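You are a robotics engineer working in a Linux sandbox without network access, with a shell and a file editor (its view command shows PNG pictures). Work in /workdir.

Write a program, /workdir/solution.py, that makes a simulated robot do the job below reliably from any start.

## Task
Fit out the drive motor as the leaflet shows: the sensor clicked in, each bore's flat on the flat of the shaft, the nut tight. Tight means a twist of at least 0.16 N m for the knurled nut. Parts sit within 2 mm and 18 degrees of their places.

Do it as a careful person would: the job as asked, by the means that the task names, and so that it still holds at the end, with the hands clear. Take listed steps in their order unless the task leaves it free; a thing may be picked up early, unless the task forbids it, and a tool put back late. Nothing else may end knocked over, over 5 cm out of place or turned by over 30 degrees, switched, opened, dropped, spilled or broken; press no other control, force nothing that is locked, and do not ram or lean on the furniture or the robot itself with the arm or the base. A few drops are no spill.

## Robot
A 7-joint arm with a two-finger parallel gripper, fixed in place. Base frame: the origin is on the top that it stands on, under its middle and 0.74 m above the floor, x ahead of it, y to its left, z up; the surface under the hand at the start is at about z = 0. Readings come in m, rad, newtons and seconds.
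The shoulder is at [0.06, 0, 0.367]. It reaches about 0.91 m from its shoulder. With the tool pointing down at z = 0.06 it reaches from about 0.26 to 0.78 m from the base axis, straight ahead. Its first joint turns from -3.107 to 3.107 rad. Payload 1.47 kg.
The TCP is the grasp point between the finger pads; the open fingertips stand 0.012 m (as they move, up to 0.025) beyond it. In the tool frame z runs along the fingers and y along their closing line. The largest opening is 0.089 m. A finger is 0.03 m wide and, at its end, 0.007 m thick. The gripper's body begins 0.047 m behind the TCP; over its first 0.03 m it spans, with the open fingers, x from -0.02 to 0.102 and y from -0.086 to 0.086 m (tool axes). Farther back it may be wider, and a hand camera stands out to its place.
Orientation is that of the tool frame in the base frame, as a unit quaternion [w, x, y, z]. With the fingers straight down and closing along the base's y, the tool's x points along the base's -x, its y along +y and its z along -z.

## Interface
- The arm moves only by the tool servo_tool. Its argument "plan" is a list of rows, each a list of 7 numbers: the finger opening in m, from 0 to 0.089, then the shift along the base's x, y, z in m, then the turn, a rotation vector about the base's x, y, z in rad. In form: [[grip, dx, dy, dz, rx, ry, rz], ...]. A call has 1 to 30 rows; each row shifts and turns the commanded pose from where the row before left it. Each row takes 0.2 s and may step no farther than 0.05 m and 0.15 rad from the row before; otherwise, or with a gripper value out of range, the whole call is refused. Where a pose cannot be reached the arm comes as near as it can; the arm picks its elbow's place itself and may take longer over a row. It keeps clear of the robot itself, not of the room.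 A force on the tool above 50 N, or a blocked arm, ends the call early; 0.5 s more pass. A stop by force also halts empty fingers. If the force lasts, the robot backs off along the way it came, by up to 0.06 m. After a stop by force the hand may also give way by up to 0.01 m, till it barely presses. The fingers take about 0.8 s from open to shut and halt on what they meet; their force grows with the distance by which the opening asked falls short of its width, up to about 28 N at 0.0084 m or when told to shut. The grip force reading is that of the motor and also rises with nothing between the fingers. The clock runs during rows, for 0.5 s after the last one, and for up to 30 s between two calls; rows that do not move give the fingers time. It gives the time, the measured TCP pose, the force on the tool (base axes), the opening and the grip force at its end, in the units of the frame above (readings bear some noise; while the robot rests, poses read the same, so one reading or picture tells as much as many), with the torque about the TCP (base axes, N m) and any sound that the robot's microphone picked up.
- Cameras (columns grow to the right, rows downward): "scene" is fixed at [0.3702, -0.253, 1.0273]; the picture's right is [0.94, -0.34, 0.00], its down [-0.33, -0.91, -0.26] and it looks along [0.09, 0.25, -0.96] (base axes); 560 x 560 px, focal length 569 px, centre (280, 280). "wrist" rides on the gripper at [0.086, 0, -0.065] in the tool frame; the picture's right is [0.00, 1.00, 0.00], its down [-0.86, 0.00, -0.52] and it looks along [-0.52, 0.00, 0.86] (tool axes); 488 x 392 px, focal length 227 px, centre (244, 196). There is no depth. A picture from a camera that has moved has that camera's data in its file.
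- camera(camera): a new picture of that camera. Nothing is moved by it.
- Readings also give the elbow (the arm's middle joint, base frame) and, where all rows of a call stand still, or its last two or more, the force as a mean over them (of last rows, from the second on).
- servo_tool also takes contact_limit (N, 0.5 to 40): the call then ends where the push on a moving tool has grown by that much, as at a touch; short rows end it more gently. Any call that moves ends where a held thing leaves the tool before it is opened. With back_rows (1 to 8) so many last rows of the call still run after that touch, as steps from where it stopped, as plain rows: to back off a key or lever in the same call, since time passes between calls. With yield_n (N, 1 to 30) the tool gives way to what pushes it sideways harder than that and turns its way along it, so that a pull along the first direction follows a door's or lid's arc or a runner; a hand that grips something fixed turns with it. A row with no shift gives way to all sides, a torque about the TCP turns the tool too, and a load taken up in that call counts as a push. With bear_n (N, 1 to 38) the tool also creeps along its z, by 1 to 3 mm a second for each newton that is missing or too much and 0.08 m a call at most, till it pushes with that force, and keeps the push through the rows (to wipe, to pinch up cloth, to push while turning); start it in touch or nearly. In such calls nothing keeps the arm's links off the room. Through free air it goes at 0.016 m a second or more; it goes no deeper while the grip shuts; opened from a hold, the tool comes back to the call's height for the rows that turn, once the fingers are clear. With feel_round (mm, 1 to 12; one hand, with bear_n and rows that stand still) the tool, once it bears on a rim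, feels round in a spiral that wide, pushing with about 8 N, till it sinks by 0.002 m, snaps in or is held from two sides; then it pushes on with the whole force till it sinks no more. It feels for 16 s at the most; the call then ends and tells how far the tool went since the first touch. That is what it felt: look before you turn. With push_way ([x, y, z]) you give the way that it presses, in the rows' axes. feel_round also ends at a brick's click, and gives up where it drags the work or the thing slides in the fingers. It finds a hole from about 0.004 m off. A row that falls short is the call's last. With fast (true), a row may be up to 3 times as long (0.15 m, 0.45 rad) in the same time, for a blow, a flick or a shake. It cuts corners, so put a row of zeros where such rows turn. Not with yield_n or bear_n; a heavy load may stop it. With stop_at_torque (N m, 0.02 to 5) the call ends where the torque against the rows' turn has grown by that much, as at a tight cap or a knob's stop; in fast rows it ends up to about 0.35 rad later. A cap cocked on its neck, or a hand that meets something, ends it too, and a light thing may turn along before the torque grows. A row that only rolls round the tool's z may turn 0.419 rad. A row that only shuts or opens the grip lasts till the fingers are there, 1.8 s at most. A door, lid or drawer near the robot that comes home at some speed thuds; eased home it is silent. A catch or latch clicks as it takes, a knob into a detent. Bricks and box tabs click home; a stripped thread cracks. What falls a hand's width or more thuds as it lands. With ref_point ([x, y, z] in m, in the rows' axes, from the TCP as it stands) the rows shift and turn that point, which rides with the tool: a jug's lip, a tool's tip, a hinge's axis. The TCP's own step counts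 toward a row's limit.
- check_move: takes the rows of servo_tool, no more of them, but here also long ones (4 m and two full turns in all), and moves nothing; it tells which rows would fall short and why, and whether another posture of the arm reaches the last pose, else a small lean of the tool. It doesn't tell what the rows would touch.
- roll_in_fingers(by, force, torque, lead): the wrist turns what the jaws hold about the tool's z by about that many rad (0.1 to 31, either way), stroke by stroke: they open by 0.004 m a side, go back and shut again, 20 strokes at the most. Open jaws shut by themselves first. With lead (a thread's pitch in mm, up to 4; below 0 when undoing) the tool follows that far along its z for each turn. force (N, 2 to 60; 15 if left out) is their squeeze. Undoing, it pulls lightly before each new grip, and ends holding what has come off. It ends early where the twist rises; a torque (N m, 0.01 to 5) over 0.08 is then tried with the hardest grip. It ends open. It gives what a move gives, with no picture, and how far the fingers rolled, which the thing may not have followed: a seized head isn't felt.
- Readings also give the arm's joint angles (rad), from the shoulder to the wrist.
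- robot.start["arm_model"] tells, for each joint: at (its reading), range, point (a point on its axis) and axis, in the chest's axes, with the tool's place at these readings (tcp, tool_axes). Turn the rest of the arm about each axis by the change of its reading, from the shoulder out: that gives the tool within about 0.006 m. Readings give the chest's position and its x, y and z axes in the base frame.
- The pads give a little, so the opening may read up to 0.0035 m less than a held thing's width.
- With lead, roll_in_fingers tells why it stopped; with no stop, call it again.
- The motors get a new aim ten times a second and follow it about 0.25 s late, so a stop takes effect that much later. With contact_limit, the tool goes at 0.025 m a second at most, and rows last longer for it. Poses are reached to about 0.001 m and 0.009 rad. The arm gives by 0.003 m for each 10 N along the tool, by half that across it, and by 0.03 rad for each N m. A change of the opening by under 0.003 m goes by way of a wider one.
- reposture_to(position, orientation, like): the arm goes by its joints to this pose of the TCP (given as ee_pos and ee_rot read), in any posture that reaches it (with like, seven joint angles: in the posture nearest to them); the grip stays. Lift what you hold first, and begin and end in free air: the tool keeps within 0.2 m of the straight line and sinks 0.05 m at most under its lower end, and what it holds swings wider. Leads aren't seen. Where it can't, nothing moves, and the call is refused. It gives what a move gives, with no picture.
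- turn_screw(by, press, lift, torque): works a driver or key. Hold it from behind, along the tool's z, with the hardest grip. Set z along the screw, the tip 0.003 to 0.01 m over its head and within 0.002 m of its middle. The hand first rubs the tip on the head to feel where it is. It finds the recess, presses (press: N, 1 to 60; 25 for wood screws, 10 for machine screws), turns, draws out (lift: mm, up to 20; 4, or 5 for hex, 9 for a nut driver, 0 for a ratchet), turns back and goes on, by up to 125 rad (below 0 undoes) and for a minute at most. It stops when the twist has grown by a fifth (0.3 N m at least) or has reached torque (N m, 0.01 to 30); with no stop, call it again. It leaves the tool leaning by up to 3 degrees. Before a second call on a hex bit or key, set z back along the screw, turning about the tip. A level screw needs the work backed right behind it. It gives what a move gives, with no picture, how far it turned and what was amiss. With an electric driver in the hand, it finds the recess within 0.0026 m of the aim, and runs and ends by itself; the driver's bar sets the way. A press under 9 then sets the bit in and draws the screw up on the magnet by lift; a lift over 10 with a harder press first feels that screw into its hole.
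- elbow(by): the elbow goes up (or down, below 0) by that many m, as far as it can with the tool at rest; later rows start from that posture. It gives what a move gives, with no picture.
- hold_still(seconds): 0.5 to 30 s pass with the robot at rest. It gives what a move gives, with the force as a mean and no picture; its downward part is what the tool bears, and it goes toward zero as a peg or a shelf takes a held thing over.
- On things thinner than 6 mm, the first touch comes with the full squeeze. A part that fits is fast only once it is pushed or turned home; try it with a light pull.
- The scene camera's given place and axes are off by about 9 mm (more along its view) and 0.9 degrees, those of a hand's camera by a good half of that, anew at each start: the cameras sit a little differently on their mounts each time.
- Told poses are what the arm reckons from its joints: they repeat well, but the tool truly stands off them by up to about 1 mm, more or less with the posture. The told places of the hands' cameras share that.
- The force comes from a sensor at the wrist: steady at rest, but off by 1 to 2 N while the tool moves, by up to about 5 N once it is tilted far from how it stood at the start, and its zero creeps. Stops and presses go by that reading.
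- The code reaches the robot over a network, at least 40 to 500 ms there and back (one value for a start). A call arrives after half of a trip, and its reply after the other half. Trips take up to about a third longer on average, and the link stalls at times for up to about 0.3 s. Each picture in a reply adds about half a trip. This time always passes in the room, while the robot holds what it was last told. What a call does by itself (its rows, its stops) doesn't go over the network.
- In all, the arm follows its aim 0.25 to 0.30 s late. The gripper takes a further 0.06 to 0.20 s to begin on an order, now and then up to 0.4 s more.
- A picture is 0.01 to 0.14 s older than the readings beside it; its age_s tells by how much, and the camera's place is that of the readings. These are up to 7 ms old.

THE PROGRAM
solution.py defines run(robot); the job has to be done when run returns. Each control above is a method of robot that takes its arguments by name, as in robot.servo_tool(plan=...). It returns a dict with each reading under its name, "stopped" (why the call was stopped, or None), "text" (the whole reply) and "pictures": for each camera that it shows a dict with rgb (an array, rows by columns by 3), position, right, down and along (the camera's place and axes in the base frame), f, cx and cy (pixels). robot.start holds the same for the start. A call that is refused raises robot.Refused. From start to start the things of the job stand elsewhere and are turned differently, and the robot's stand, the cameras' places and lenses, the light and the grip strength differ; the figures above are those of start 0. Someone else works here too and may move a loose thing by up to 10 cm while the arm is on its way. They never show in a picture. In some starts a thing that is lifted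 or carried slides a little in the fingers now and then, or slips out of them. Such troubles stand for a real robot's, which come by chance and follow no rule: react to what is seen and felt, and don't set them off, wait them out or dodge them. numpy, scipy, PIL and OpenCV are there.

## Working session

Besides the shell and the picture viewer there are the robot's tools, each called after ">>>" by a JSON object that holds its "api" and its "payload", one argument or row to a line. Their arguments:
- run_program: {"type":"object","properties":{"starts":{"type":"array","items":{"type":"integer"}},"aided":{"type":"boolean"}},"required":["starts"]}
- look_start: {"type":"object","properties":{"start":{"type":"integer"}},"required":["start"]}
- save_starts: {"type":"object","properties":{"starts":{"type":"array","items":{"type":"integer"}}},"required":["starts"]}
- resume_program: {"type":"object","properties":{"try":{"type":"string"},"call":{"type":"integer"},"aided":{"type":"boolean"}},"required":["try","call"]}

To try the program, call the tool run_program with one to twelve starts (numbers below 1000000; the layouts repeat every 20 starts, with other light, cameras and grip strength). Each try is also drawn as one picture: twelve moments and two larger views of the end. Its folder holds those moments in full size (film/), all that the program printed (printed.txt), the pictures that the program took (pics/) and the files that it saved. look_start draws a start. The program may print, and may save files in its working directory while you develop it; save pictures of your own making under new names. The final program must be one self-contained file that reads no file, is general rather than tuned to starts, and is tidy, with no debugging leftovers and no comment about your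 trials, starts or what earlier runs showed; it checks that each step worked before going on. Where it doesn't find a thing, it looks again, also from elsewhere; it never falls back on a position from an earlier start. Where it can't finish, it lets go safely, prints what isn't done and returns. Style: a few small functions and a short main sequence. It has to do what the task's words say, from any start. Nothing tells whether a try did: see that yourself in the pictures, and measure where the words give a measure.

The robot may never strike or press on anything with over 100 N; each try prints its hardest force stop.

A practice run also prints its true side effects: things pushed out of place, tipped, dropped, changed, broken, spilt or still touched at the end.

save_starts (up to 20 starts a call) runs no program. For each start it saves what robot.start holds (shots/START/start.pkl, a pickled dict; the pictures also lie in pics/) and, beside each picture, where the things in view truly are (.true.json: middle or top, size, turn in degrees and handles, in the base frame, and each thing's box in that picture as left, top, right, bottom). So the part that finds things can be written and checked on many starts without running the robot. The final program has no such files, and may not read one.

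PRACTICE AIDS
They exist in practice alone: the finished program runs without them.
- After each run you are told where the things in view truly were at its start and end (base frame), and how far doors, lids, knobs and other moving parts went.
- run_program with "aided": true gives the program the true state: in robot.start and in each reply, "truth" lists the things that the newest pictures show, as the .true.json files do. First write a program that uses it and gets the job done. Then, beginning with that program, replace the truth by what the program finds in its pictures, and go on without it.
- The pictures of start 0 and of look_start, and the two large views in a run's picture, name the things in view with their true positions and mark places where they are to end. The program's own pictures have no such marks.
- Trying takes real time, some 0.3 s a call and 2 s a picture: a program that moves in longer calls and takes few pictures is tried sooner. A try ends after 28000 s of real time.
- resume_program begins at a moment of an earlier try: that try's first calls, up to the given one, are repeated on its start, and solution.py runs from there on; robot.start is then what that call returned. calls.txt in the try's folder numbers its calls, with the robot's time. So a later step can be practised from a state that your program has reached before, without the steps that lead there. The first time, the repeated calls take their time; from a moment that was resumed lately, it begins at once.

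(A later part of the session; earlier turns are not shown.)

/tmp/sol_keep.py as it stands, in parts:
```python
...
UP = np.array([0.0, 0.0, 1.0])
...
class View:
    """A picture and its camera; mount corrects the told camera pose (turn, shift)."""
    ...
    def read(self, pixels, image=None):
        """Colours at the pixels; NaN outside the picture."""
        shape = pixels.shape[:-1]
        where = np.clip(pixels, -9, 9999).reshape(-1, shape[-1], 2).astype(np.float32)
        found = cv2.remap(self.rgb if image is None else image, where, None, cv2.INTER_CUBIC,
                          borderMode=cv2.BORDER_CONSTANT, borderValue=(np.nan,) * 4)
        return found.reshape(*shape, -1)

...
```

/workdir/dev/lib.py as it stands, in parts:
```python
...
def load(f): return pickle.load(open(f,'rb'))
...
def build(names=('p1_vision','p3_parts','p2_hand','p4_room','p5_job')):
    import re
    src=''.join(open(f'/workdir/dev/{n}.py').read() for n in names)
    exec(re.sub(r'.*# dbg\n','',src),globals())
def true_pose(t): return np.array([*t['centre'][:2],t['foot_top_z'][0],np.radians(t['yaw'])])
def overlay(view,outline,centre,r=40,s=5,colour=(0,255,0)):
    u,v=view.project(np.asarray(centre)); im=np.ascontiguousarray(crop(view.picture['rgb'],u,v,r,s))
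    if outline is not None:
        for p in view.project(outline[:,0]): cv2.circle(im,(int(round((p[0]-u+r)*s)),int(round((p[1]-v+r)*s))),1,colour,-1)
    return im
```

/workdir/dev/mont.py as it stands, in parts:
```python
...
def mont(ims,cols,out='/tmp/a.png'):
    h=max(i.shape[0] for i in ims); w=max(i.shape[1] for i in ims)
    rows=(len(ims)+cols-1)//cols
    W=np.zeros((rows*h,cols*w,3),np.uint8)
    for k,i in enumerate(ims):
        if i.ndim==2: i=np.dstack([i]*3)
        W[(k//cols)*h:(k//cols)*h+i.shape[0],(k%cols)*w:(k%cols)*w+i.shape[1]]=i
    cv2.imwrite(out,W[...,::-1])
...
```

```bash
cd /workdir; python3 dev/events.py runs/023_*; cl(){ sed 's/hardest press.*stops so far: [0-9]*//' | cut -c1-230; }; awk '/^magnet disc 0/,0' runs/023_start65/log.txt | cl | head -50; echo; awk '/^shaft spacer 0/,0' runs/023_start67/log.txt | cl | head -50
```

```text
023_start60 sensor0 q0.22 ([0.457, -0.238, 0.012], 0, 20) f | spacer0 LEFT[ 0.46 -0.04  0.24]row 10 q0.3 | spacer1 OFF[-91.4 136.7   0. ] ([0.423, 0.078, 0.005], 180, 37) SLID[ 0.6 -0.1 -0.1  0.5]t179 | disc0 SLID[ 6.6 -0.6  0.5  2. ]t0 q0.29 f f | fan0 | flywheel0 LEFT[ 0.26 -0.05  0.26]row 6 q0.19 | flywheel1 | pulley0 | washer0 | nut0 f
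023_start61 sensor0 f | spacer0 | disc0 | fan0 | flywheel0 | pulley0 | washer0 f | nut0
023_start62 sensor0 askew0 q0.12 ([0.419, -0.349, 0.012], 0, 20) f | spacer0 | disc0 | fan0 | flywheel0 | pulley0 | washer0 | nut0 aside | nut1 F
023_start63 sensor0 | spacer0 aside | spacer1 | disc0 OFF[-86.1 -10.    0. ] ([0.429, -0.646, 0.007], 0, 31) aside | disc1 | fan0 | flywheel0 | pulley0 | washer0 NO GRIP@0.044 ([0.231, -0.54, 0.014], 0, 62) TRAVEL FAILED@0.308 | nut0
023_start64 sensor0 f | spacer0 | disc0 | fan0 | flywheel0 q0.07 ([0.282, 0.007, 0.012], 0, 40) | pulley0 | washer0 f | nut0 f
023_start65 sensor0 aside | sensor1 f | spacer0 SLID[ 0.3 -0.2 -2.2 -1.1]t0 | disc0 SLID[-4.3  0.8  0.2  0.3]t2 q0.31 f f f F LEFT[0.53 0.09 0.23]row 3 | disc1 q0.25 NO GRIP@0.036 q0.25 NO GRIP@0.037 q0.33 NO GRIP@0.037 ([0.528, 0.078, 0.007], 180, 41) NO GRIP@0.037 NO GRIP@0.037 NO GRIP@0.037 comb comb ([0.528, 0.081, 0.007], 180, 61) q0.33 NO GRIP@0.037 NO GRIP@0.037 q0.3 NO GRIP@0.037 comb comb
023_start66 sensor0 f | spacer0 | disc0 | fan0 SLID[ 0.8  0.5 -0.7 -3.6]t1 | flywheel0 | pulley0 LEFT[0.24 0.15 0.19]row 6 q0.23 | pulley1 askew90 q0.27 askew90 aside | pulley2 LEFT[ 0.41 -0.05  0.24]row 9 q0.27 | pulley3 askew0 OFF[-56.6 120.8  -0. ] ([0.337, 0.08, 0.01], 0, 60) | washer0 | nut0
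023_start67 sensor0 f | spacer0 | spacer1 askew0 NO GRIP@0.123 ([0.382, 0.283, 0.093], 0, 33) OFF[-239.5 -146.9  -88. ] askew0 q0.14 comb askew0 NO GRIP@0.044 askew0 q0.34 comb askew0 NO GRIP@0.044 askew0 NOPLAN ([0.382, 0.283, 0.093], 0, 63) q0.02 OFF[ 133.9 -233.8  -88. ] comb askew0 comb askew0 q0.34 NOPLAN
023_start68 sensor0 f | spacer0 | disc0 F f f F aside | disc1 | fan0 | flywheel0 | pulley0 | washer0 | nut0 NO GRIP@0.027 ([0.318, 0.099, 0.007], 0, 62)
023_start69 sensor0 f | spacer0 | disc0 | fan0 | flywheel0 | pulley0 | washer0 | nut0
magnet disc 0
   plan (array([0.4869, 0.1274, 0.0305]), array([0.287, 0.   , 0.024]), True, False, 0.0436)
   #27 seen-true(hand axes) [ 0.3 -1.1  0. ] yaw 3.0 q 0.64 true in hand [  1.    0.1 -79.9] -160.3 tilt 0 
   plan (array([0.4875, 0.127 , 0.0305]), array([0.287, 0.   , 0.024]), True, False, 0.0439)
   gripped: t=164.1 p=[0.4872, 0.128, 0.0304] F=[0.1, 0.4, -0.1] w=0.0231 q=[0.3, 0.6, -0.0, 2.3, 0.1, 0.3, -0.0]
   #28 seen-true(hand axes) [-0.1 -0.8 -0. ] yaw 1.0 q 0.64 true in hand [ -0.2   0.1 -30.4] -159.3 tilt 0 
   carried: t=173.0 p=[0.4202, 0.2785, 0.2452] F=[-0.2, 0.3, -0.7] w=0.0231 q=[0.5, 0.1, 0.2, 2.2, -0.0, 0.9, -2.1]
   #29 seen-true(hand axes) [ 3.2  0.7 -0.4] yaw 0.7 q -1 true in hand [ -4.5   0.9 -30.2] -159.0 tilt 2 
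   #29 seen-true(hand axes) [ 3.2  0.7 -3. ] yaw 135.0 q 0.31 true in hand [ -4.5   0.9 -30.2] -159.0 tilt 2 
   off goal [ 0.4368 -2.1832 -2.9766] 134.13905094088682
   down 0.1312: t=180.2 p=[0.4219, 0.2774, 0.2229] F=[-0.1, -0.2, 0.2] w=0.0231 q=[0.5, 0.1, 0.1, 2.2, -0.0, 0.8, 0.2] stopped in row 9: the force on the tool changed by as much as was asked; the commanded pose now lies on the row
   felt: t=190.0 p=[0.4268, 0.2813, 0.202] F=[-0.2, 0.4, -0.5] w=0.0231 q=[0.5, 0.2, 0.1, 2.2, -0.0, 0.7, 0.3] the tool went since the first touch: [0.0047, 0.0038, -0.0212] stopped in row 3: it sank and bears again, or is held fr
   felt: t=199.5 p=[0.4274, 0.284, 0.1996] F=[0.1, 0.6, 0.8] w=0.0231 q=[0.5, 0.2, 0.1, 2.2, -0.0, 0.8, 0.3] the tool went since the first touch: [0.0007, 0.0011, -0.0001] stopped in row 3: it sank and bears again, or is held from
   felt: t=206.6 p=[0.427, 0.2852, 0.1994] F=[-0.8, 0.4, 0.7] w=0.0231 q=[0.5, 0.2, 0.2, 2.2, -0.1, 0.8, 0.2] the tool went since the first touch: [0.0001, 0.0007, 0.0001] stopped in row 3: it sank and bears again, or is held from
   felt: t=224.9 p=[0.4278, 0.2823, 0.1991] F=[-0.9, -1.1, 5.6] w=0.0231 q=[0.5, 0.2, 0.1, 2.2, -0.0, 0.8, 0.5] the tool went since the first touch: [-0.0003, -0.0014, -0.0005]
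   plan (array([0.5353, 0.0888, 0.025 ]), array([1.785, 0.   , 0.024]), True, False, 0.0515)
   aside [0.5353 0.0888 0.    ]
   carried: t=230.6 p=[0.533, 0.0884, 0.234] F=[-1.4, -0.1, -3.6] w=0.0 q=[0.2, 0.2, -0.0, 2.1, 0.0, 0.9, -1.6] stopped in row 3: the held thing left the tool; the commanded pose is now the measured one
magnet disc 1
   plan (array([0.5353, 0.0888, 0.0305]), array([1.782, 0.   , 0.024]), True, False, 0.0514)
   #30 seen-true(hand axes) [-2.3 -1.   0. ] yaw -23.0 q 0.25 true in hand [ -8.4   8.6 -80.6] -23.0 tilt 180 
   plan (array([0.5295, 0.0769, 0.0305]), array([1.782, 0.   , 0.024]), True, False, 0.0545)
   no grip: t=240.7 p=[0.5297, 0.0769, 0.0365] F=[-0.8, 0.6, -0.2] w=0.038 q=[0.2, 0.6, 0.0, 2.2, -0.0, 0.4, -1.6] stopped in row 9: the force on the tool changed by as much as was asked; the commanded pose now lies on the row's l
   plan (array([0.5295, 0.0769, 0.0305]), array([7.279, 0.   , 0.024]), True, False, 0.0446)
   #32 seen-true(hand axes) [-0.7 -1.  -0. ] yaw 15.0 q 0.25 true in hand [  0.6   1.6 -79.8] 22.3 tilt 180 
   plan (array([0.5285, 0.0778, 0.0305]), array([7.279, 0.   , 0.024]), True, False, 0.0433)
   no grip: t=252.4 p=[0.5285, 0.0773, 0.0371] F=[-0.2, 0.2, 0.2] w=0.038 q=[0.2, 0.6, -0.0, 2.2, 0.0, 0.3, -0.8] stopped in row 9: the force on the tool changed by as much as was asked; the commanded pose now lies on the row's li
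   plan (array([0.5285, 0.0778, 0.0305]), array([6.498, 0.   , 0.024]), True, False, 0.0557)
   #34 seen-true(hand axes) [ 0.2 -1.5  0. ] yaw -30.0 q 0.33 true in hand [  0.6   1.9 -81. ] 66.7 tilt 180 
   plan (array([0.5285, 0.0776, 0.0305]), array([6.498, 0.   , 0.024]), True, False, 0.056)
   no grip: t=264.2 p=[0.5292, 0.0773, 0.0369] F=[-0.3, 0.5, 0.4] w=0.038 q=[0.2, 0.6, 0.0, 2.2, 0.0, 0.4, -0.1] stopped in row 9: the force on the tool changed by as much as was asked; the commanded pose now lies on the row's lin
   note ([0.528, 0.078, 0.007], 180, 41)
   guess [0.5292 0.0774 0.    ] 0.652
   plan (array([0.5292, 0.0774, 0.0305]), array([-1.24 ,  0.   ,  0.024]), True, False, 0.0607)
   #42 seen-true(hand axes) [ 0.5  0.4 -0. ] yaw -179.0 q 0.39 true in hand [  0.   -1.5 -80.3] 150.0 tilt 180 
   plan (array([0.5286, 0.0777, 0.0305]), array([-1.24 ,  0.   ,  0.024]), True, False, 0.0601)
   no grip: t=300.9 p=[0.5296, 0.077, 0.0367] F=[-0.5, 0.1, -0.5] w=0.0372 q=[-0.2, 0.6, 0.3, 2.2, -0.4, 0.4, 1.7] stopped in row 9: the force on the tool changed by as much as was asked; the commanded pose now lies on the row's l
   plan (array([0.5286, 0.0777, 0.0305]), array([-0.715,  0.   ,  0.024]), True, False, 0.0727)
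   #44 seen-true(hand axes) [-0.  -0.2 -0. ] yaw -177.0 q 0.4 true in hand [ -3.8  -0.1 -80.5] 121.1 tilt 180 
   plan (array([0.5258, 0.0799, 0.0305]), array([-0.715,  0.   ,  0.024]), True, False, 0.07)
   no grip: t=312.6 p=[0.526, 0.0802, 0.0372] F=[-0.5, -0.2, 0.3] w=0.0372 q=[-0.1, 0.6, 0.3, 2.2, -0.4, 0.4, 1.2] stopped in row 9: the force on the tool changed by as much as was asked; the commanded pose now lies on the row's l
   plan (array([0.5258, 0.0799, 0.0305]), array([4.519, 0.   , 0.024]), True, False, 0.0396)
   #46 seen-true(hand axes) [ 1.3  0.3 -0. ] yaw -172.0 q 0.36 true in hand [ -0.9   1.3 -80.4] -178.9 tilt 180 
   plan (array([0.527 , 0.0797, 0.0305]), array([4.519, 0.   , 0.024]), True, False, 0.0408)
   no grip: t=324.6 p=[0.5276, 0.0788, 0.0375] F=[-0.6, 0.0, 0.7] w=0.0372 q=[-0.1, 0.6, 0.2, 2.2, -0.4, 0.4, 2.2] stopped in row 8: the force on the tool changed by as much as was asked; the commanded pose now lies on the row's l
   comb [0.4203 0.2788]
   comb [0.5353 0.0888]
   note ([0.528, 0.081, 0.007], 180, 61)
   guess [0.5285 0.0789 0.    ] 0.51
   plan (array([0.5285, 0.0789, 0.0305]), array([-3.408,  0.   ,  0.024]), True, False, 0.0535)

shaft spacer 0
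   plan (array([0.2703, 0.3296, 0.027 ]), array([2.378, 0.   , 0.02 ]), True, False, 0.0152)
   #18 seen-true(hand axes) [-2.4  0.6 -0. ] yaw 166.3 q 1.0 true in hand [  1.9  -0.5 -76.9] 118.7 tilt 0 
   plan (array([0.2713, 0.3289, 0.027 ]), array([2.509, 0.   , 0.02 ]), True, False, 0.0167)
   gripped: t=95.8 p=[0.2707, 0.3285, 0.0271] F=[-0.1, -0.1, 0.2] w=0.0201 q=[1.1, 0.5, -0.0, 2.5, 0.1, 0.2, -1.6]
   #19 seen-true(hand axes) [-2.4  0.9  0. ] yaw 166.3 q 0.84 true in hand [  1.5  -0.8 -27.1] 111.4 tilt 0 
   carried: t=102.0 p=[0.3843, 0.2828, 0.2415] F=[-0.2, 0.4, -0.1] w=0.0201 q=[0.8, -0.0, -0.1, 2.3, 0.0, 0.8, -0.0]
   #20 seen-true(hand axes) [-1.1 -1.4  0. ] yaw 166.0 q -1 true in hand [  1.3   0.4 -27.5] 111.7 tilt 0 
   #20 seen-true(hand axes) [-1.1 -1.4  0.2] yaw 166.0 q 0.69 true in hand [  1.3   0.4 -27.5] 111.7 tilt 0 
   off goal [ 2.514   0.4748 -0.7934] 0.19549995335493214
   down 0.1153: t=108.6 p=[0.3808, 0.2819, 0.1501] F=[-2.4, -2.7, 1.1] w=0.0201 q=[0.9, 0.2, -0.2, 2.4, 0.0, 0.6, -0.0]
   released: t=111.8 p=[0.3816, 0.2828, 0.1506] F=[0.2, 0.0, 0.1] w=0.0334 q=[0.9, 0.2, -0.2, 2.4, 0.0, 0.6, -0.0]
   #22 seen-true(hand axes) [ 0.8 -1.8  2.9] yaw -115.7 q 0.64 true in hand [   0.5    0.6 -147.2] 120.1 tilt 0 
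shaft spacer 1
   plan (array([0.3855, 0.2844, 0.1218]), array([ 0.713, -0.4  ,  0.02 ]), False, False, 0.004)
   #23 seen-true(hand axes) [-14.9  -5.    2.9] yaw -33.1 q 0.81 true in hand [-23.6   1.3 -79.6] 120.1 tilt 0 askew
   plan (array([0.3624, 0.2612, 0.1207]), array([6.945, 0.7  , 0.01 ]), False, False, 0.0023)
   #24 seen-true(hand axes) [-1.9 -1.4  2.9] yaw -33.1 q 0.41 true in hand [ 59.9   6.1 -71.2] 123.2 tilt 0 
   plan (array([0.3816, 0.2839, 0.1218]), array([ 7.469, -0.4  ,  0.02 ]), False, False, 0.0021)
   #25 seen-true(hand axes) [-18.1   1.2   2.9] yaw -5.3 q 0.92 true in hand [-19.9   0.3 -79.2] 93.3 tilt 0 askew
   plan (array([0.3675, 0.2544, 0.1207]), array([7.43, 0.7 , 0.01]), False, False, 0.0041)
   #26 seen-true(hand axes) [-2.4 -2.1  2.9] yaw -5.3 q 0.45 true in hand [ 63.7  -0.4 -71.6] 95.5 tilt 0 
   plan (array([0.3767, 0.2683, 0.1202]), array([7.43, 0.9 , 0.02]), False, False, 0.0065)
   no grip: t=147.9 p=[0.3744, 0.2658, 0.1231] F=[-6.1, -8.1, 6.4] w=0.0118 q=[2.4, -1.1, -2.1, 2.9, -0.0, -0.7, -1.3]
   note ([0.382, 0.283, 0.093], 0, 33)
   guess [ 0.4318 -0.0063  0.    ] 0.123
   guess [ 0.3918 -0.1923  0.    ] 0.116
   guess [ 0.3238 -0.2263  0.    ] 0.113
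   guess [ 0.3318 -0.2463  0.    ] 0.094
   guess [ 0.4118 -0.1763  0.    ] 0.085
   guess [0.3478 0.0077 0.    ] 0.082
   guess [ 0.3558 -0.0663  0.    ] 0.074
   guess [ 0.3118 -0.2683  0.    ] 0.061
   guess [ 0.3298 -0.1003  0.    ] 0.054
   guess [ 0.3078 -0.1703  0.    ] 0.054
   guess [ 0.3458 -0.2003  0.    ] 0.053
   guess [ 0.3098 -0.2843  0.    ] 0.047
   guess [ 0.4258 -0.1023  0.    ] 0.037
   guess [ 0.3498 -0.0163  0.    ] 0.027
   guess [ 0.3178 -0.0523  0.    ] 0.024
   guess [ 0.3438 -0.1023  0.    ] 0.017
   guess [ 0.3838 -0.2303  0.    ] 0.016
   guess [ 0.2338 -0.2323  0.    ] 0.016
   guess [ 0.3158 -0.1223  0.    ] 0.015
   guess [0.3442 0.0249 0.    ] 0.015
   guess [ 0.2678 -0.1563  0.    ] 0.015
   guess [ 0.3618 -0.0403  0.    ] 0.014
   guess [ 0.3918 -0.1563  0.    ] 0.013
   guess [ 0.4238 -0.0303  0.    ] 0.013
   plan (array([ 0.4318, -0.0063,  0.027 ]), array([1.199, 0.   , 0.02 ]), True, False, 0.0141)
```

```bash
cd /workdir; cl(){ sed 's/hardest press.*stops so far: [0-9]*//; s/ q=\[[^]]*\]//; s/array//g; s/seen-true(hand axes)/err/' | cut -c1-200; }; grep -h "^motor" runs/023_*/log.txt | cut -c1-150; echo 68; awk '/^magnet disc 0/,/^cooling fan 0/' runs/023_start68/log.txt | cl; echo 63; awk '/^thrust washer 0/,/^knurled nut 0/' runs/023_start63/log.txt | cl;  echo 62; awk '/^knurled nut 0/,0' runs/023_start62/log.txt | cl
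```

```text
motor [ 0.4962 -0.0988 -0.      5.5012] [-0.0018  0.0038  0.0003  0.0025 -0.0031  0.002 ] 0.8226600985221675
motor [ 0.4584 -0.0641  0.      5.4945] [ 0.0011 -0.0053 -0.0029 -0.0005 -0.0008  0.0032] 0.8580968280467446
motor [ 0.3873 -0.1349  0.      5.4902] [ 0.0023 -0.0072  0.002   0.0017 -0.0074  0.0034] 0.7920133111480865
motor [ 0.2791 -0.3191  0.      4.7127] [-0.0055  0.0041  0.0015  0.0012 -0.0042  0.0032] 0.8388704318936877
motor [ 0.4611 -0.0629 -0.      5.5029] [-0.005   0.0055 -0.0069  0.0044 -0.0016 -0.0023] 0.8421926910299004
motor [ 0.4203  0.2788 -0.     -0.0024] [ 0.0088  0.0036  0.0025  0.001   0.0019 -0.0053] 0.8006644518272426
motor [ 0.4577 -0.1341 -0.      5.4955] [-0.0032 -0.006  -0.0093 -0.0016 -0.0018 -0.0053] 0.8166666666666667
motor [0.3826 0.2817 0.     0.7904] [-0.0092  0.0031  0.002   0.0056 -0.0024  0.0047] 0.8228476821192053
motor [ 0.4958 -0.0982 -0.      5.4952] [ 0.0018 -0.0044 -0.0004  0.0047 -0.0038 -0.0035] 0.7798013245033113
motor [ 0.4253 -0.0284 -0.      5.4973] [-0.0085 -0.0032  0.0019 -0.0003 -0.0026 -0.0012] 0.8580968280467446
68
magnet disc 0
   plan (([ 0.6532, -0.367 ,  0.0305]), ([-0.549,  0.   ,  0.024]), True, False, 0.0443)
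   #24 err [-0.2  0.5  0. ] yaw -3.0 q 0.69 true in hand [  5.4  -3.  -81.2] 23.4 tilt 0 
   plan (([ 0.6539, -0.3711,  0.0319]), ([-0.549,  0.1  ,  0.024]), True, False, 0.0445)
   gripped: t=161.0 p=[0.6532, -0.3719, 0.0324] F=[-0.2, -0.4, 0.3] w=0.0233
   #25 err [-0.4  1.6  0. ] yaw 0.0 q 0.65 true in hand [  2.6  -0.9 -32.4] 23.5 tilt 0 
   carried: t=166.9 p=[0.4944, -0.0966, 0.2465] F=[-0.3, -0.3, 0.2] w=0.0233
   #26 err [-0.9  1.5  0.1] yaw 0.1 q -1 true in hand [  2.5  -0.3 -32.5] 23.4 tilt 0 
   #26 err [-0.9  1.5  0.2] yaw 59.0 q 0.53 true in hand [  2.5  -0.3 -32.5] 23.4 tilt 0 
   off goal [ 0.2644  0.5582 -0.7776] 59.14863723393047
   down 0.1303: t=174.0 p=[0.4973, -0.0956, 0.2014] F=[3.1, 0.3, -1.6] w=0.0233 stopped in row 14: the force on the tool changed by as much as was asked; the commanded pose now lies on the row's line,
   felt: t=193.2 p=[0.4967, -0.0959, 0.201] F=[-0.5, -1.5, 6.4] w=0.0233 the tool went since the first touch: [-0.0005, 0.0, -0.0007]
   felt: t=202.7 p=[0.4967, -0.0945, 0.2006] F=[1.0, -0.7, 1.5] w=0.0233 the tool went since the first touch: [-0.0002, 0.0013, -0.0006] stopped in row 3: it sank and bears again, or is held from two 
   felt: t=210.0 p=[0.4958, -0.0939, 0.2006] F=[0.2, -0.8, 0.9] w=0.0233 the tool went since the first touch: [-0.0006, 0.0005, -0.0005] stopped in row 3: it sank and bears again, or is held from two 
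   felt: t=228.9 p=[0.4963, -0.0966, 0.2007] F=[4.8, 9.1, 3.8] w=0.0233 the tool went since the first touch: [-0.0004, -0.0021, -0.0005]
   plan (([ 0.3893, -0.2652,  0.0264]), ([0.928, 0.1  , 0.024]), True, False, 0.0538)
   aside [ 0.3908 -0.2632  0.    ]
   carried: t=239.8 p=[0.389, -0.2656, 0.0706] F=[-0.2, -0.2, 0.0] w=0.0233
   set down: t=243.2 p=[0.3896, -0.2654, 0.0319] F=[-0.1, -0.6, 0.2] w=0.0233 stopped in row 13: the force on the tool changed by as much as was asked; the commanded pose now lies on the row's line, a
magnet disc 1
   plan (([ 0.3908, -0.2632,  0.0305]), ([0.949, 0.   , 0.024]), True, False, 0.0463)
   #28 err [ 0.1 -0.   0. ] yaw -2.0 q 0.64 true in hand [ -0.7  -1.2 -79.6] 21.0 tilt 0 
   plan (([ 0.3911, -0.2639,  0.0305]), ([0.949, 0.   , 0.024]), True, False, 0.0467)
   gripped: t=263.4 p=[0.3916, -0.2632, 0.0302] F=[-0.2, -0.4, 0.1] w=0.0233
   #29 err [1.2 0.1 0. ] yaw -4.0 q 0.59 true in hand [ -1.8  -0.6 -30.2] 20.5 tilt 0 
   carried: t=271.0 p=[0.4969, -0.0979, 0.2452] F=[-0.4, -0.5, -0.2] w=0.0233
   #30 err [-0.8  0.9  0.1] yaw -4.2 q -1 true in hand [ -1.2  -0.4 -30.2] 20.7 tilt 0 
   #30 err [-0.8  0.9  0.2] yaw -4.0 q 0.55 true in hand [ -1.2  -0.4 -30.2] 20.7 tilt 0 
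   off goal [0.5729 2.3859 0.1684] 0.1486372339304794
   down 0.1280: t=278.8 p=[0.4961, -0.1001, 0.1474] F=[-0.2, -0.4, -0.1] w=0.0233
   released: t=282.9 p=[0.496, -0.1001, 0.1475] F=[-0.2, -0.4, 0.1] w=0.0372
   #32 err [-0.2  1.1 -0.7] yaw -4.0 q 0.69 true in hand [  -1.6    0.2 -137.1] 23.2 tilt 0 
   guess [ 0.7369 -0.1382  0.    ] 0.987
cooling fan 0
63
thrust washer 0
   plan (([ 0.2301, -0.536 ,  0.035 ]), ([0.43 , 0.   , 0.026]), True, False, 0.107)
   #55 err [-0.3  0.9  0. ] yaw 114.6 q 0.61 true in hand [ -1.9  -3.5 -73. ] -114.6 tilt 0 
   plan (([ 0.2293, -0.5393,  0.038 ]), ([0.43 , 0.   , 0.026]), True, False, 0.1104)
   no grip: t=347.6 p=[0.2261, -0.5339, 0.0445] F=[-7.1, 18.8, 19.9] w=0.0012
   note ([0.231, -0.54, 0.014], 0, 62)
   guess [ 0.2302 -0.5361  0.    ] 0.91
   plan (([ 0.2302, -0.5361,  0.035 ]), ([3.61 , 0.   , 0.026]), True, False, 0.1071)
   travel failed: t=378.5 p=[0.2902, -0.4621, 0.3082] F=[0.0, -0.2, 0.0] w=0.0392 out of reach, approached as far as the arm can: row 6 (row 6: joint 1 at its end (1 is at the shoulder); short by 0.02
   plan (([ 0.2302, -0.5361,  0.035 ]), ([4.134, 0.   , 0.026]), True, False, 0.1149)
   #63 err [ 0.8 -1.5  0. ] yaw -137.2 q 0.61 true in hand [  3.    3.  -72.9] 32.0 tilt 0 
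   plan (([ 0.2293, -0.5398,  0.038 ]), ([4.134, 0.   , 0.026]), True, False, 0.1187)
   gripped: t=394.9 p=[0.2291, -0.5392, 0.0372] F=[-0.3, 0.0, 0.5] w=0.0256
   #64 err [-0.2 -1.5 -0. ] yaw -138.2 q 0.73 true in hand [  0.7   0.4 -25.2] 33.0 tilt 0 
   carried: t=401.6 p=[0.2798, -0.3192, 0.2413] F=[0.1, 0.0, -0.1] w=0.0256
   #65 err [-0.5 -0.6  0. ] yaw -137.7 q -1 true in hand [ -0.1   0.3 -25.3] 32.5 tilt 0 
   #65 err [-0.5 -0.6  0.2] yaw -137.7 q 0.86 true in hand [ -0.1   0.3 -25.3] 32.5 tilt 0 
   off goal [0.077  0.2292 1.2363] -0.014781690322369534
   down 0.2021: t=405.4 p=[0.2801, -0.3192, 0.2005] F=[0.0, 0.1, 0.0] w=0.0256
   released: t=408.5 p=[0.28, -0.3192, 0.2002] F=[0.0, 0.0, 0.2] w=0.0396
   #67 err [-0.4 -0.6  0.2] yaw -68.0 q 0.7 true in hand [  0.4  -0.  -60.4] 33.5 tilt 0 
   guess [ 0.2107 -0.2024  0.    ] 0.867
knurled nut 0
62
knurled nut 0
   plan (([ 0.215 , -0.0008,  0.0303]), ([-0.006, -0.3  ,  0.029]), False, False, 0.0431)
   #58 err [-2.7 -1.4  0. ] yaw 30.6 q 0.86 true in hand [-19.   -1.1 -77.3] -30.6 tilt 0 
   plan (([ 0.2157, -0.0034,  0.0303]), ([-0.006, -0.3  ,  0.029]), False, False, 0.0438)
   gripped: t=332.0 p=[0.2165, -0.0035, 0.03] F=[0.2, 0.1, 0.5] w=0.0295
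   plan (([ 0.216 , -0.2587,  0.0283]), ([-2.604, -0.3  ,  0.029]), False, False, 0.0577)
   aside [ 0.2223 -0.2549  0.    ]
   carried: t=342.4 p=[0.2157, -0.2584, 0.0723] F=[0.1, -0.1, -0.8] w=0.0295
   set down: t=345.7 p=[0.2162, -0.2578, 0.0297] F=[0.0, 0.3, 0.2] w=0.0295 stopped in row 13: the force on the tool changed by as much as was asked; the commanded pose now lies on the row's line, as 
knurled nut 1
   plan (([ 0.2223, -0.2549,  0.027 ]), ([-2.548,  0.   ,  0.029]), True, False, 0.0552)
   #60 err [ 1.5 -0.6  0. ] yaw 34.0 q 0.8 true in hand [  0.   -0.5 -77.2] -34.2 tilt 0 
   plan (([ 0.2204, -0.2554,  0.027 ]), ([-2.548,  0.   ,  0.029]), True, False, 0.0557)
   gripped: t=363.6 p=[0.2204, -0.2558, 0.0262] F=[0.6, 0.1, -0.1] w=0.0293
   #61 err [ 0.9 -0.8 -0. ] yaw 34.0 q 0.78 true in hand [ -1.2   1.1 -26.2] -33.7 tilt 0 
   carried: t=370.6 p=[0.3879, -0.1351, 0.2411] F=[0.4, 0.2, -0.5] w=0.0293
   #62 err [-2.4 -0.8  0.2] yaw 34.0 q -1 true in hand [  0.1   0.1 -26.1] -33.7 tilt 0 
   #62 err [-2.4 -0.8  0.3] yaw 34.0 q 0.94 true in hand [  0.1   0.1 -26.1] -33.7 tilt 0 
   off goal [-1.8016  0.0602  0.3076] 0.13312301294600226
   down 0.2118: t=374.1 p=[0.3898, -0.1355, 0.2179] F=[0.3, 0.0, -0.7] w=0.0293 stopped in row 9: the force on the tool changed by as much as was asked; the commanded pose now lies on the row's line, 
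   felt: t=392.9 p=[0.3896, -0.135, 0.2133] F=[-1.0, 0.5, 5.0] w=0.0295 the tool went since the first touch: [0.0, -0.0003, -0.0001]
   rolled: t=455.2 p=[0.3888, -0.1348, 0.211] F=[0.2, 0.0, 0.4] w=0.0448 fingers rolled: 18.5 strokes: 7
   rolled: t=515.7 p=[0.3877, -0.1343, 0.207] F=[0.3, 0.2, -0.2] w=0.0448 fingers rolled: 15.708 strokes: 6
   rolled: t=549.0 p=[0.3881, -0.1344, 0.2055] F=[0.3, -0.1, -0.1] w=0.044 fingers rolled: 3.613 strokes: 4 stopped: the twist at the wrist rose to the torque asked for
   released: t=552.2 p=[0.3881, -0.1344, 0.2054] F=[0.2, 0.4, -0.2] w=0.0433
   #64 err [-2.2 -0.2  0.7] yaw 24.6 q 0.59 true in hand [  1.3   0.1 -54.7] -94.4 tilt 0 
```

```bash
cd /workdir; grep -n "no grip" runs/023_start63/log.txt | cut -c1-400; sed -n 1,19p dev/mont.py; python3 - <<'E'
exec(open('dev/lib.py').read()); build()
ims=[]
for run,ns in (('68',(24,25,26)),('65',(27,28,29)),('60',None)):
    fs=sorted(glob.glob(f'runs/023_start{run}/d_*.pkl'))
    if ns is None: ns=[int(f.split('d_')[1][:3]) for f in fs if load(f)['part']=='magnet disc'][:3]
    for n in ns:
        d=load(glob.glob(f'runs/023_start{run}/d_{n:03d}*')[0]); v=View(d['pic'],d['mount']); t=true_pose(d['truth']['magnet disc'])
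        ims.append(overlay(v,None,t[:3]+UP*0.01,r=55,s=3))
for n in (55,56):
    d=load(glob.glob(f'runs/023_start63/d_{n:03d}*')[0]); ims.append(cv2.resize(d['pic']['rgb'],(330,330)))
mont(ims,3,'/tmp/a.png')
E
```

```text
116:   no grip: t=347.6 p=[0.2261, -0.5339, 0.0445] F=[-7.1, 18.8, 19.9] w=0.0012 q=[-1.2, 0.8, -0.0, 1.8, 0.0, 0.6, -1.7]
import sys,pickle,numpy as np,cv2
def mont(ims,cols,out='/tmp/a.png'):
    h=max(i.shape[0] for i in ims); w=max(i.shape[1] for i in ims)
    rows=(len(ims)+cols-1)//cols
    W=np.zeros((rows*h,cols*w,3),np.uint8)
    for k,i in enumerate(ims):
        if i.ndim==2: i=np.dstack([i]*3)
        W[(k//cols)*h:(k//cols)*h+i.shape[0],(k%cols)*w:(k%cols)*w+i.shape[1]]=i
    cv2.imwrite(out,W[...,::-1])
def crop(im,u,v,r,s):
    M=np.array([[s,0,-(u-r)*s],[0,s,-(v-r)*s]],float)
    return cv2.warpAffine(np.asarray(im),M,(int(2*r*s),int(2*r*s)),flags=cv2.INTER_CUBIC)
if __name__=='__main__':
    cols=int(sys.argv[1]); s=float(sys.argv[2])
    ims=[]
    for f in sys.argv[3:]:
        im=np.asarray(pickle.load(open(f,'rb'))['pic']['rgb']) if f.endswith('pkl') else cv2.imread(f)[...,::-1]
        ims.append(cv2.resize(im,None,fx=s,fy=s,interpolation=cv2.INTER_CUBIC))
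    mont(ims,cols)
```

View /tmp/a.png

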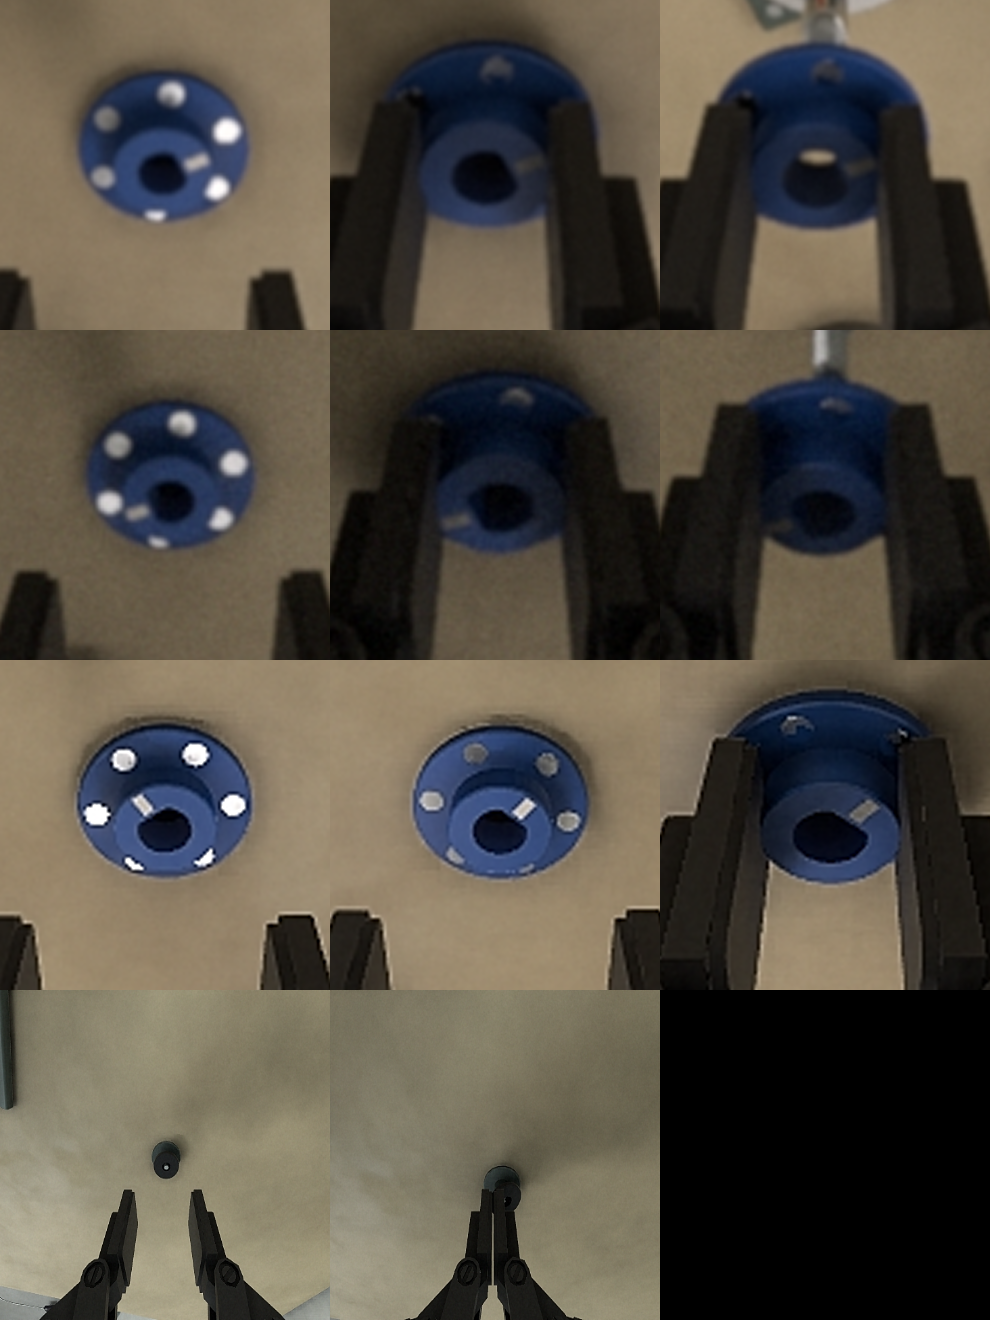

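```bash
cd /workdir; grep -oh "SLID[^t]*t[0-9]*" <(python3 dev/events.py runs/01[4-9]_* runs/02[0-3]_* 2>/dev/null) | grep -v "t1[78]" | tr '\n' ' '; echo; python3 - <<'E'
exec(open('dev/lib.py').read()); build()
from collections import defaultdict
R=defaultdict(list)
for f in sorted(glob.glob('runs/023_start6[0-4]/d_*wrist*.pkl')):
    d=load(f); r=d['read']; A=Rotation.from_quat(np.roll(r['ee_rot'],-1)).as_matrix()
    R[d['tag']].append((np.array(d['pic']['position'])-r['ee_pos'])@A*1000)
for k,v in R.items(): v=np.array(v); print(k,len(v),np.median(v,0).round(1),v.std(0).round(2),abs(v-np.median(v,0)).max(0).round(1))
print(d['pic'].keys())
E
```

```text
SLID[ 0.9  0.9 -2.7 -0.1]t3 SLID[ 0.7 -0.6 -2.5  0.6]t0 SLID[ 2.5 -0.4 -2.2  0.6]t3 SLID[  1.9  -0.1 -10.    4.9]t7 SLID[ 0.2 -0.3 -0.4  4.2]t1 SLID[ 4.9  0.7 -2.4 -0.3]t2 SLID[ 2.   1.2 -7.5  1. ]t6 SLID[ 0.5  0.  -0.3 -0.7]t7 SLID[0.  0.8 1.4 0.8]t7 SLID[-1.3  0.7  2.2 -5.2]t5 SLID[ 0.9  0.2 -2.  -1.5]t3 SLID[ 1.3  0.2 -2.6 -0.3]t3 SLID[ 0.8 -2.2 -0.5  0. ]t1 SLID[ 6.6 -0.6  0.5  2. ]t0 SLID[ 0.3 -0.2 -2.2 -1.1]t0 SLID[-4.3  0.8  0.2  0.3]t2 SLID[ 0.8  0.5 -0.7 -3.6]t1 
find_motor 30 [ 86.3   0.1 -64.8] [0.8  0.82 0.24] [1.5 1.5 1. ]
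survey 66 [ 86.4   0.  -64.8] [0.79 0.83 0.19] [1.4 1.5 0.6]
locate 59 [ 86.4   0.2 -64.9] [0.81 0.82 0.18] [1.6 1.3 0.5]
init 42 [ 86.3   0.2 -64.8] [0.72 0.84 0.15] [1.8 1.6 0.4]
carry 40 [ 86.3   0.5 -64.9] [0.72 0.86 0.15] [1.4 1.8 0.3]
fit_on 40 [ 86.2   0.6 -64.8] [0.73 0.91 0.16] [1.3 2.  0.3]
see_on_motor 41 [ 86.6   0.  -64.9] [0.83 0.91 0.33] [1.8 1.6 0.9]
put_down 3 [ 87.   -0.3 -65.1] [0.51 0.44 0.17] [0.7 0.8 0.2]
pick 1 [ 86.   -1.2 -64.9] [0. 0. 0.] [0. 0. 0.]
dict_keys(['position', 'right', 'down', 'along', 'f', 'cx', 'cy', 'age_s', 'rgb'])
```

```bash
cd /workdir; python3 - <<'E'
exec(open('dev/lib.py').read()); build()
for run in sorted(glob.glob('runs/023_start6[0-4]')):
    v=[];w=[]
    for f in sorted(glob.glob(run+'/d_*wrist*.pkl')):
        d=load(f); r=d['read']; A=Rotation.from_quat(np.roll(r['ee_rot'],-1)).as_matrix()
        v.append((np.array(d['pic']['position'])-r['ee_pos']-A@[0.0863,0,-0.0648])*1000); w.append(np.r_[r['ee_pos'],d['yaw']])
    v=np.array(v); print(run,v.mean(0).round(2),v.std(0).round(2))
for a,b in list(zip(v,w))[:45:2]: print(a.round(1),b.round(2))
E
```

```text
runs/023_start60 [1.07 0.   0.07] [0.23 0.17 0.26]
runs/023_start61 [-0.81 -0.8   0.06] [0.14 0.21 0.16]
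runs/023_start62 [-0.72 -0.7   0.08] [0.21 0.19 0.24]
runs/023_start63 [-0.68  1.01  0.08] [0.2  0.2  0.18]
runs/023_start64 [0.67 1.02 0.08] [0.18 0.16 0.2 ]
[ 0.7  1.  -0.2] [ 0.44  0.13  0.4  -3.14]
[0.7 1.  0.1] [ 0.46 -0.06  0.28 -2.49]
[ 0.7  0.9 -0.2] [ 0.46 -0.06  0.28  0.64]
[ 0.8  1.2 -0.1] [ 0.54 -0.13  0.36  2.46]
[ 0.9  1.  -0.1] [ 0.37 -0.1   0.36  0.37]
[0.5 0.9 0.2] [ 0.48  0.04  0.36 -1.73]
[ 0.9  0.9 -0. ] [ 0.58 -0.03  0.09  1.01]
[0.5 1.1 0.3] [ 0.58 -0.03  0.04 -0.99]
[ 0.7  1.2 -0.1] [ 0.48 -0.09  0.12 -0.78]
[0.6 1.  0. ] [ 0.6  -0.11  0.03 -0.79]
[0.4 1.1 0.1] [ 0.46 -0.06  0.15 -0.15]
[ 0.6  1.1 -0.2] [0.59 0.02 0.08 0.05]
[0.7 1.3 0.1] [ 0.46 -0.06  0.25  0.1 ]
[0.9 1.3 0.4] [ 0.46 -0.06  0.23  0.11]
[0.5 1.  0.1] [ 0.66 -0.16  0.04  0.01]
[ 0.5  1.  -0.1] [ 0.46 -0.06  0.15  1.65]
[0.6 0.8 0.1] [0.24 0.02 0.09 0.82]
[0.8 1.  0. ] [ 0.45 -0.16  0.36  1.42]
[ 0.7  1.  -0. ] [ 0.38  0.    0.36 -0.68]
[ 0.7  1.  -0.2] [ 0.55 -0.03  0.36 -2.78]
[0.4 0.7 0. ] [ 0.28  0.01  0.04 -1.38]
[0.9 1.1 0. ] [ 0.46 -0.06  0.17 -1.79]
[0.6 1.  0.2] [ 0.25  0.22  0.08 -0.79]
```

```bash
cd /workdir; cat > /tmp/pairs.py <<'E'
exec(open('/workdir/dev/lib.py').read()); build()
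import os
NAMES={p.name:p for p in PARTS}
def triples(pattern):
    for run in sorted(glob.glob(pattern)):
        fs=sorted(glob.glob(run+'/d_*wrist*.pkl'))
        for i,f in enumerate(fs):
            if f.endswith('_carry.pkl') and fs[i-1].endswith('_init.pkl') and fs[i-2].endswith('_locate.pkl'):
                ds=[load(x) for x in fs[i-2:i+1]]; n=ds[2]['part']
                if all(n in d['truth'] for d in ds): yield f,NAMES[n],ds
if __name__=='__main__':
    T=list(triples('/workdir/runs/01[4-9]_*'))+list(triples('/workdir/runs/02[0-3]_*'))
    pickle.dump([(f,p.name,ds) for f,p,ds in T],open('/tmp/triples.pkl','wb')); print(len(T))
E
python3 /tmp/pairs.py; ls runs/017_start5 | head -30 | tr '\n' ' '; nproc
```

```text
169
calls.txt d_001_scene_find_motor.pkl d_002_wrist_find_motor.pkl d_003_wrist_find_motor.pkl d_004_wrist_find_motor.pkl d_005_wrist_find_motor.pkl d_006_wrist_find_motor.pkl d_007_wrist_find_motor.pkl d_008_wrist_survey.pkl d_009_wrist_survey.pkl d_010_wrist_survey.pkl d_011_wrist_survey.pkl d_012_wrist_survey.pkl d_013_wrist_survey.pkl d_014_wrist_locate.pkl d_015_wrist_locate.pkl d_016_wrist_init.pkl d_017_wrist_carry.pkl d_018_wrist_locate.pkl d_019_wrist_locate.pkl d_020_wrist_init.pkl d_021_wrist_carry.pkl d_022_wrist_fit_on.pkl d_023_wrist_see_on_motor.pkl d_024_wrist_locate.pkl d_025_wrist_init.pkl d_026_wrist_carry.pkl d_027_wrist_fit_on.pkl d_028_wrist_see_on_motor.pkl d_029_wrist_locate.pkl 2
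```

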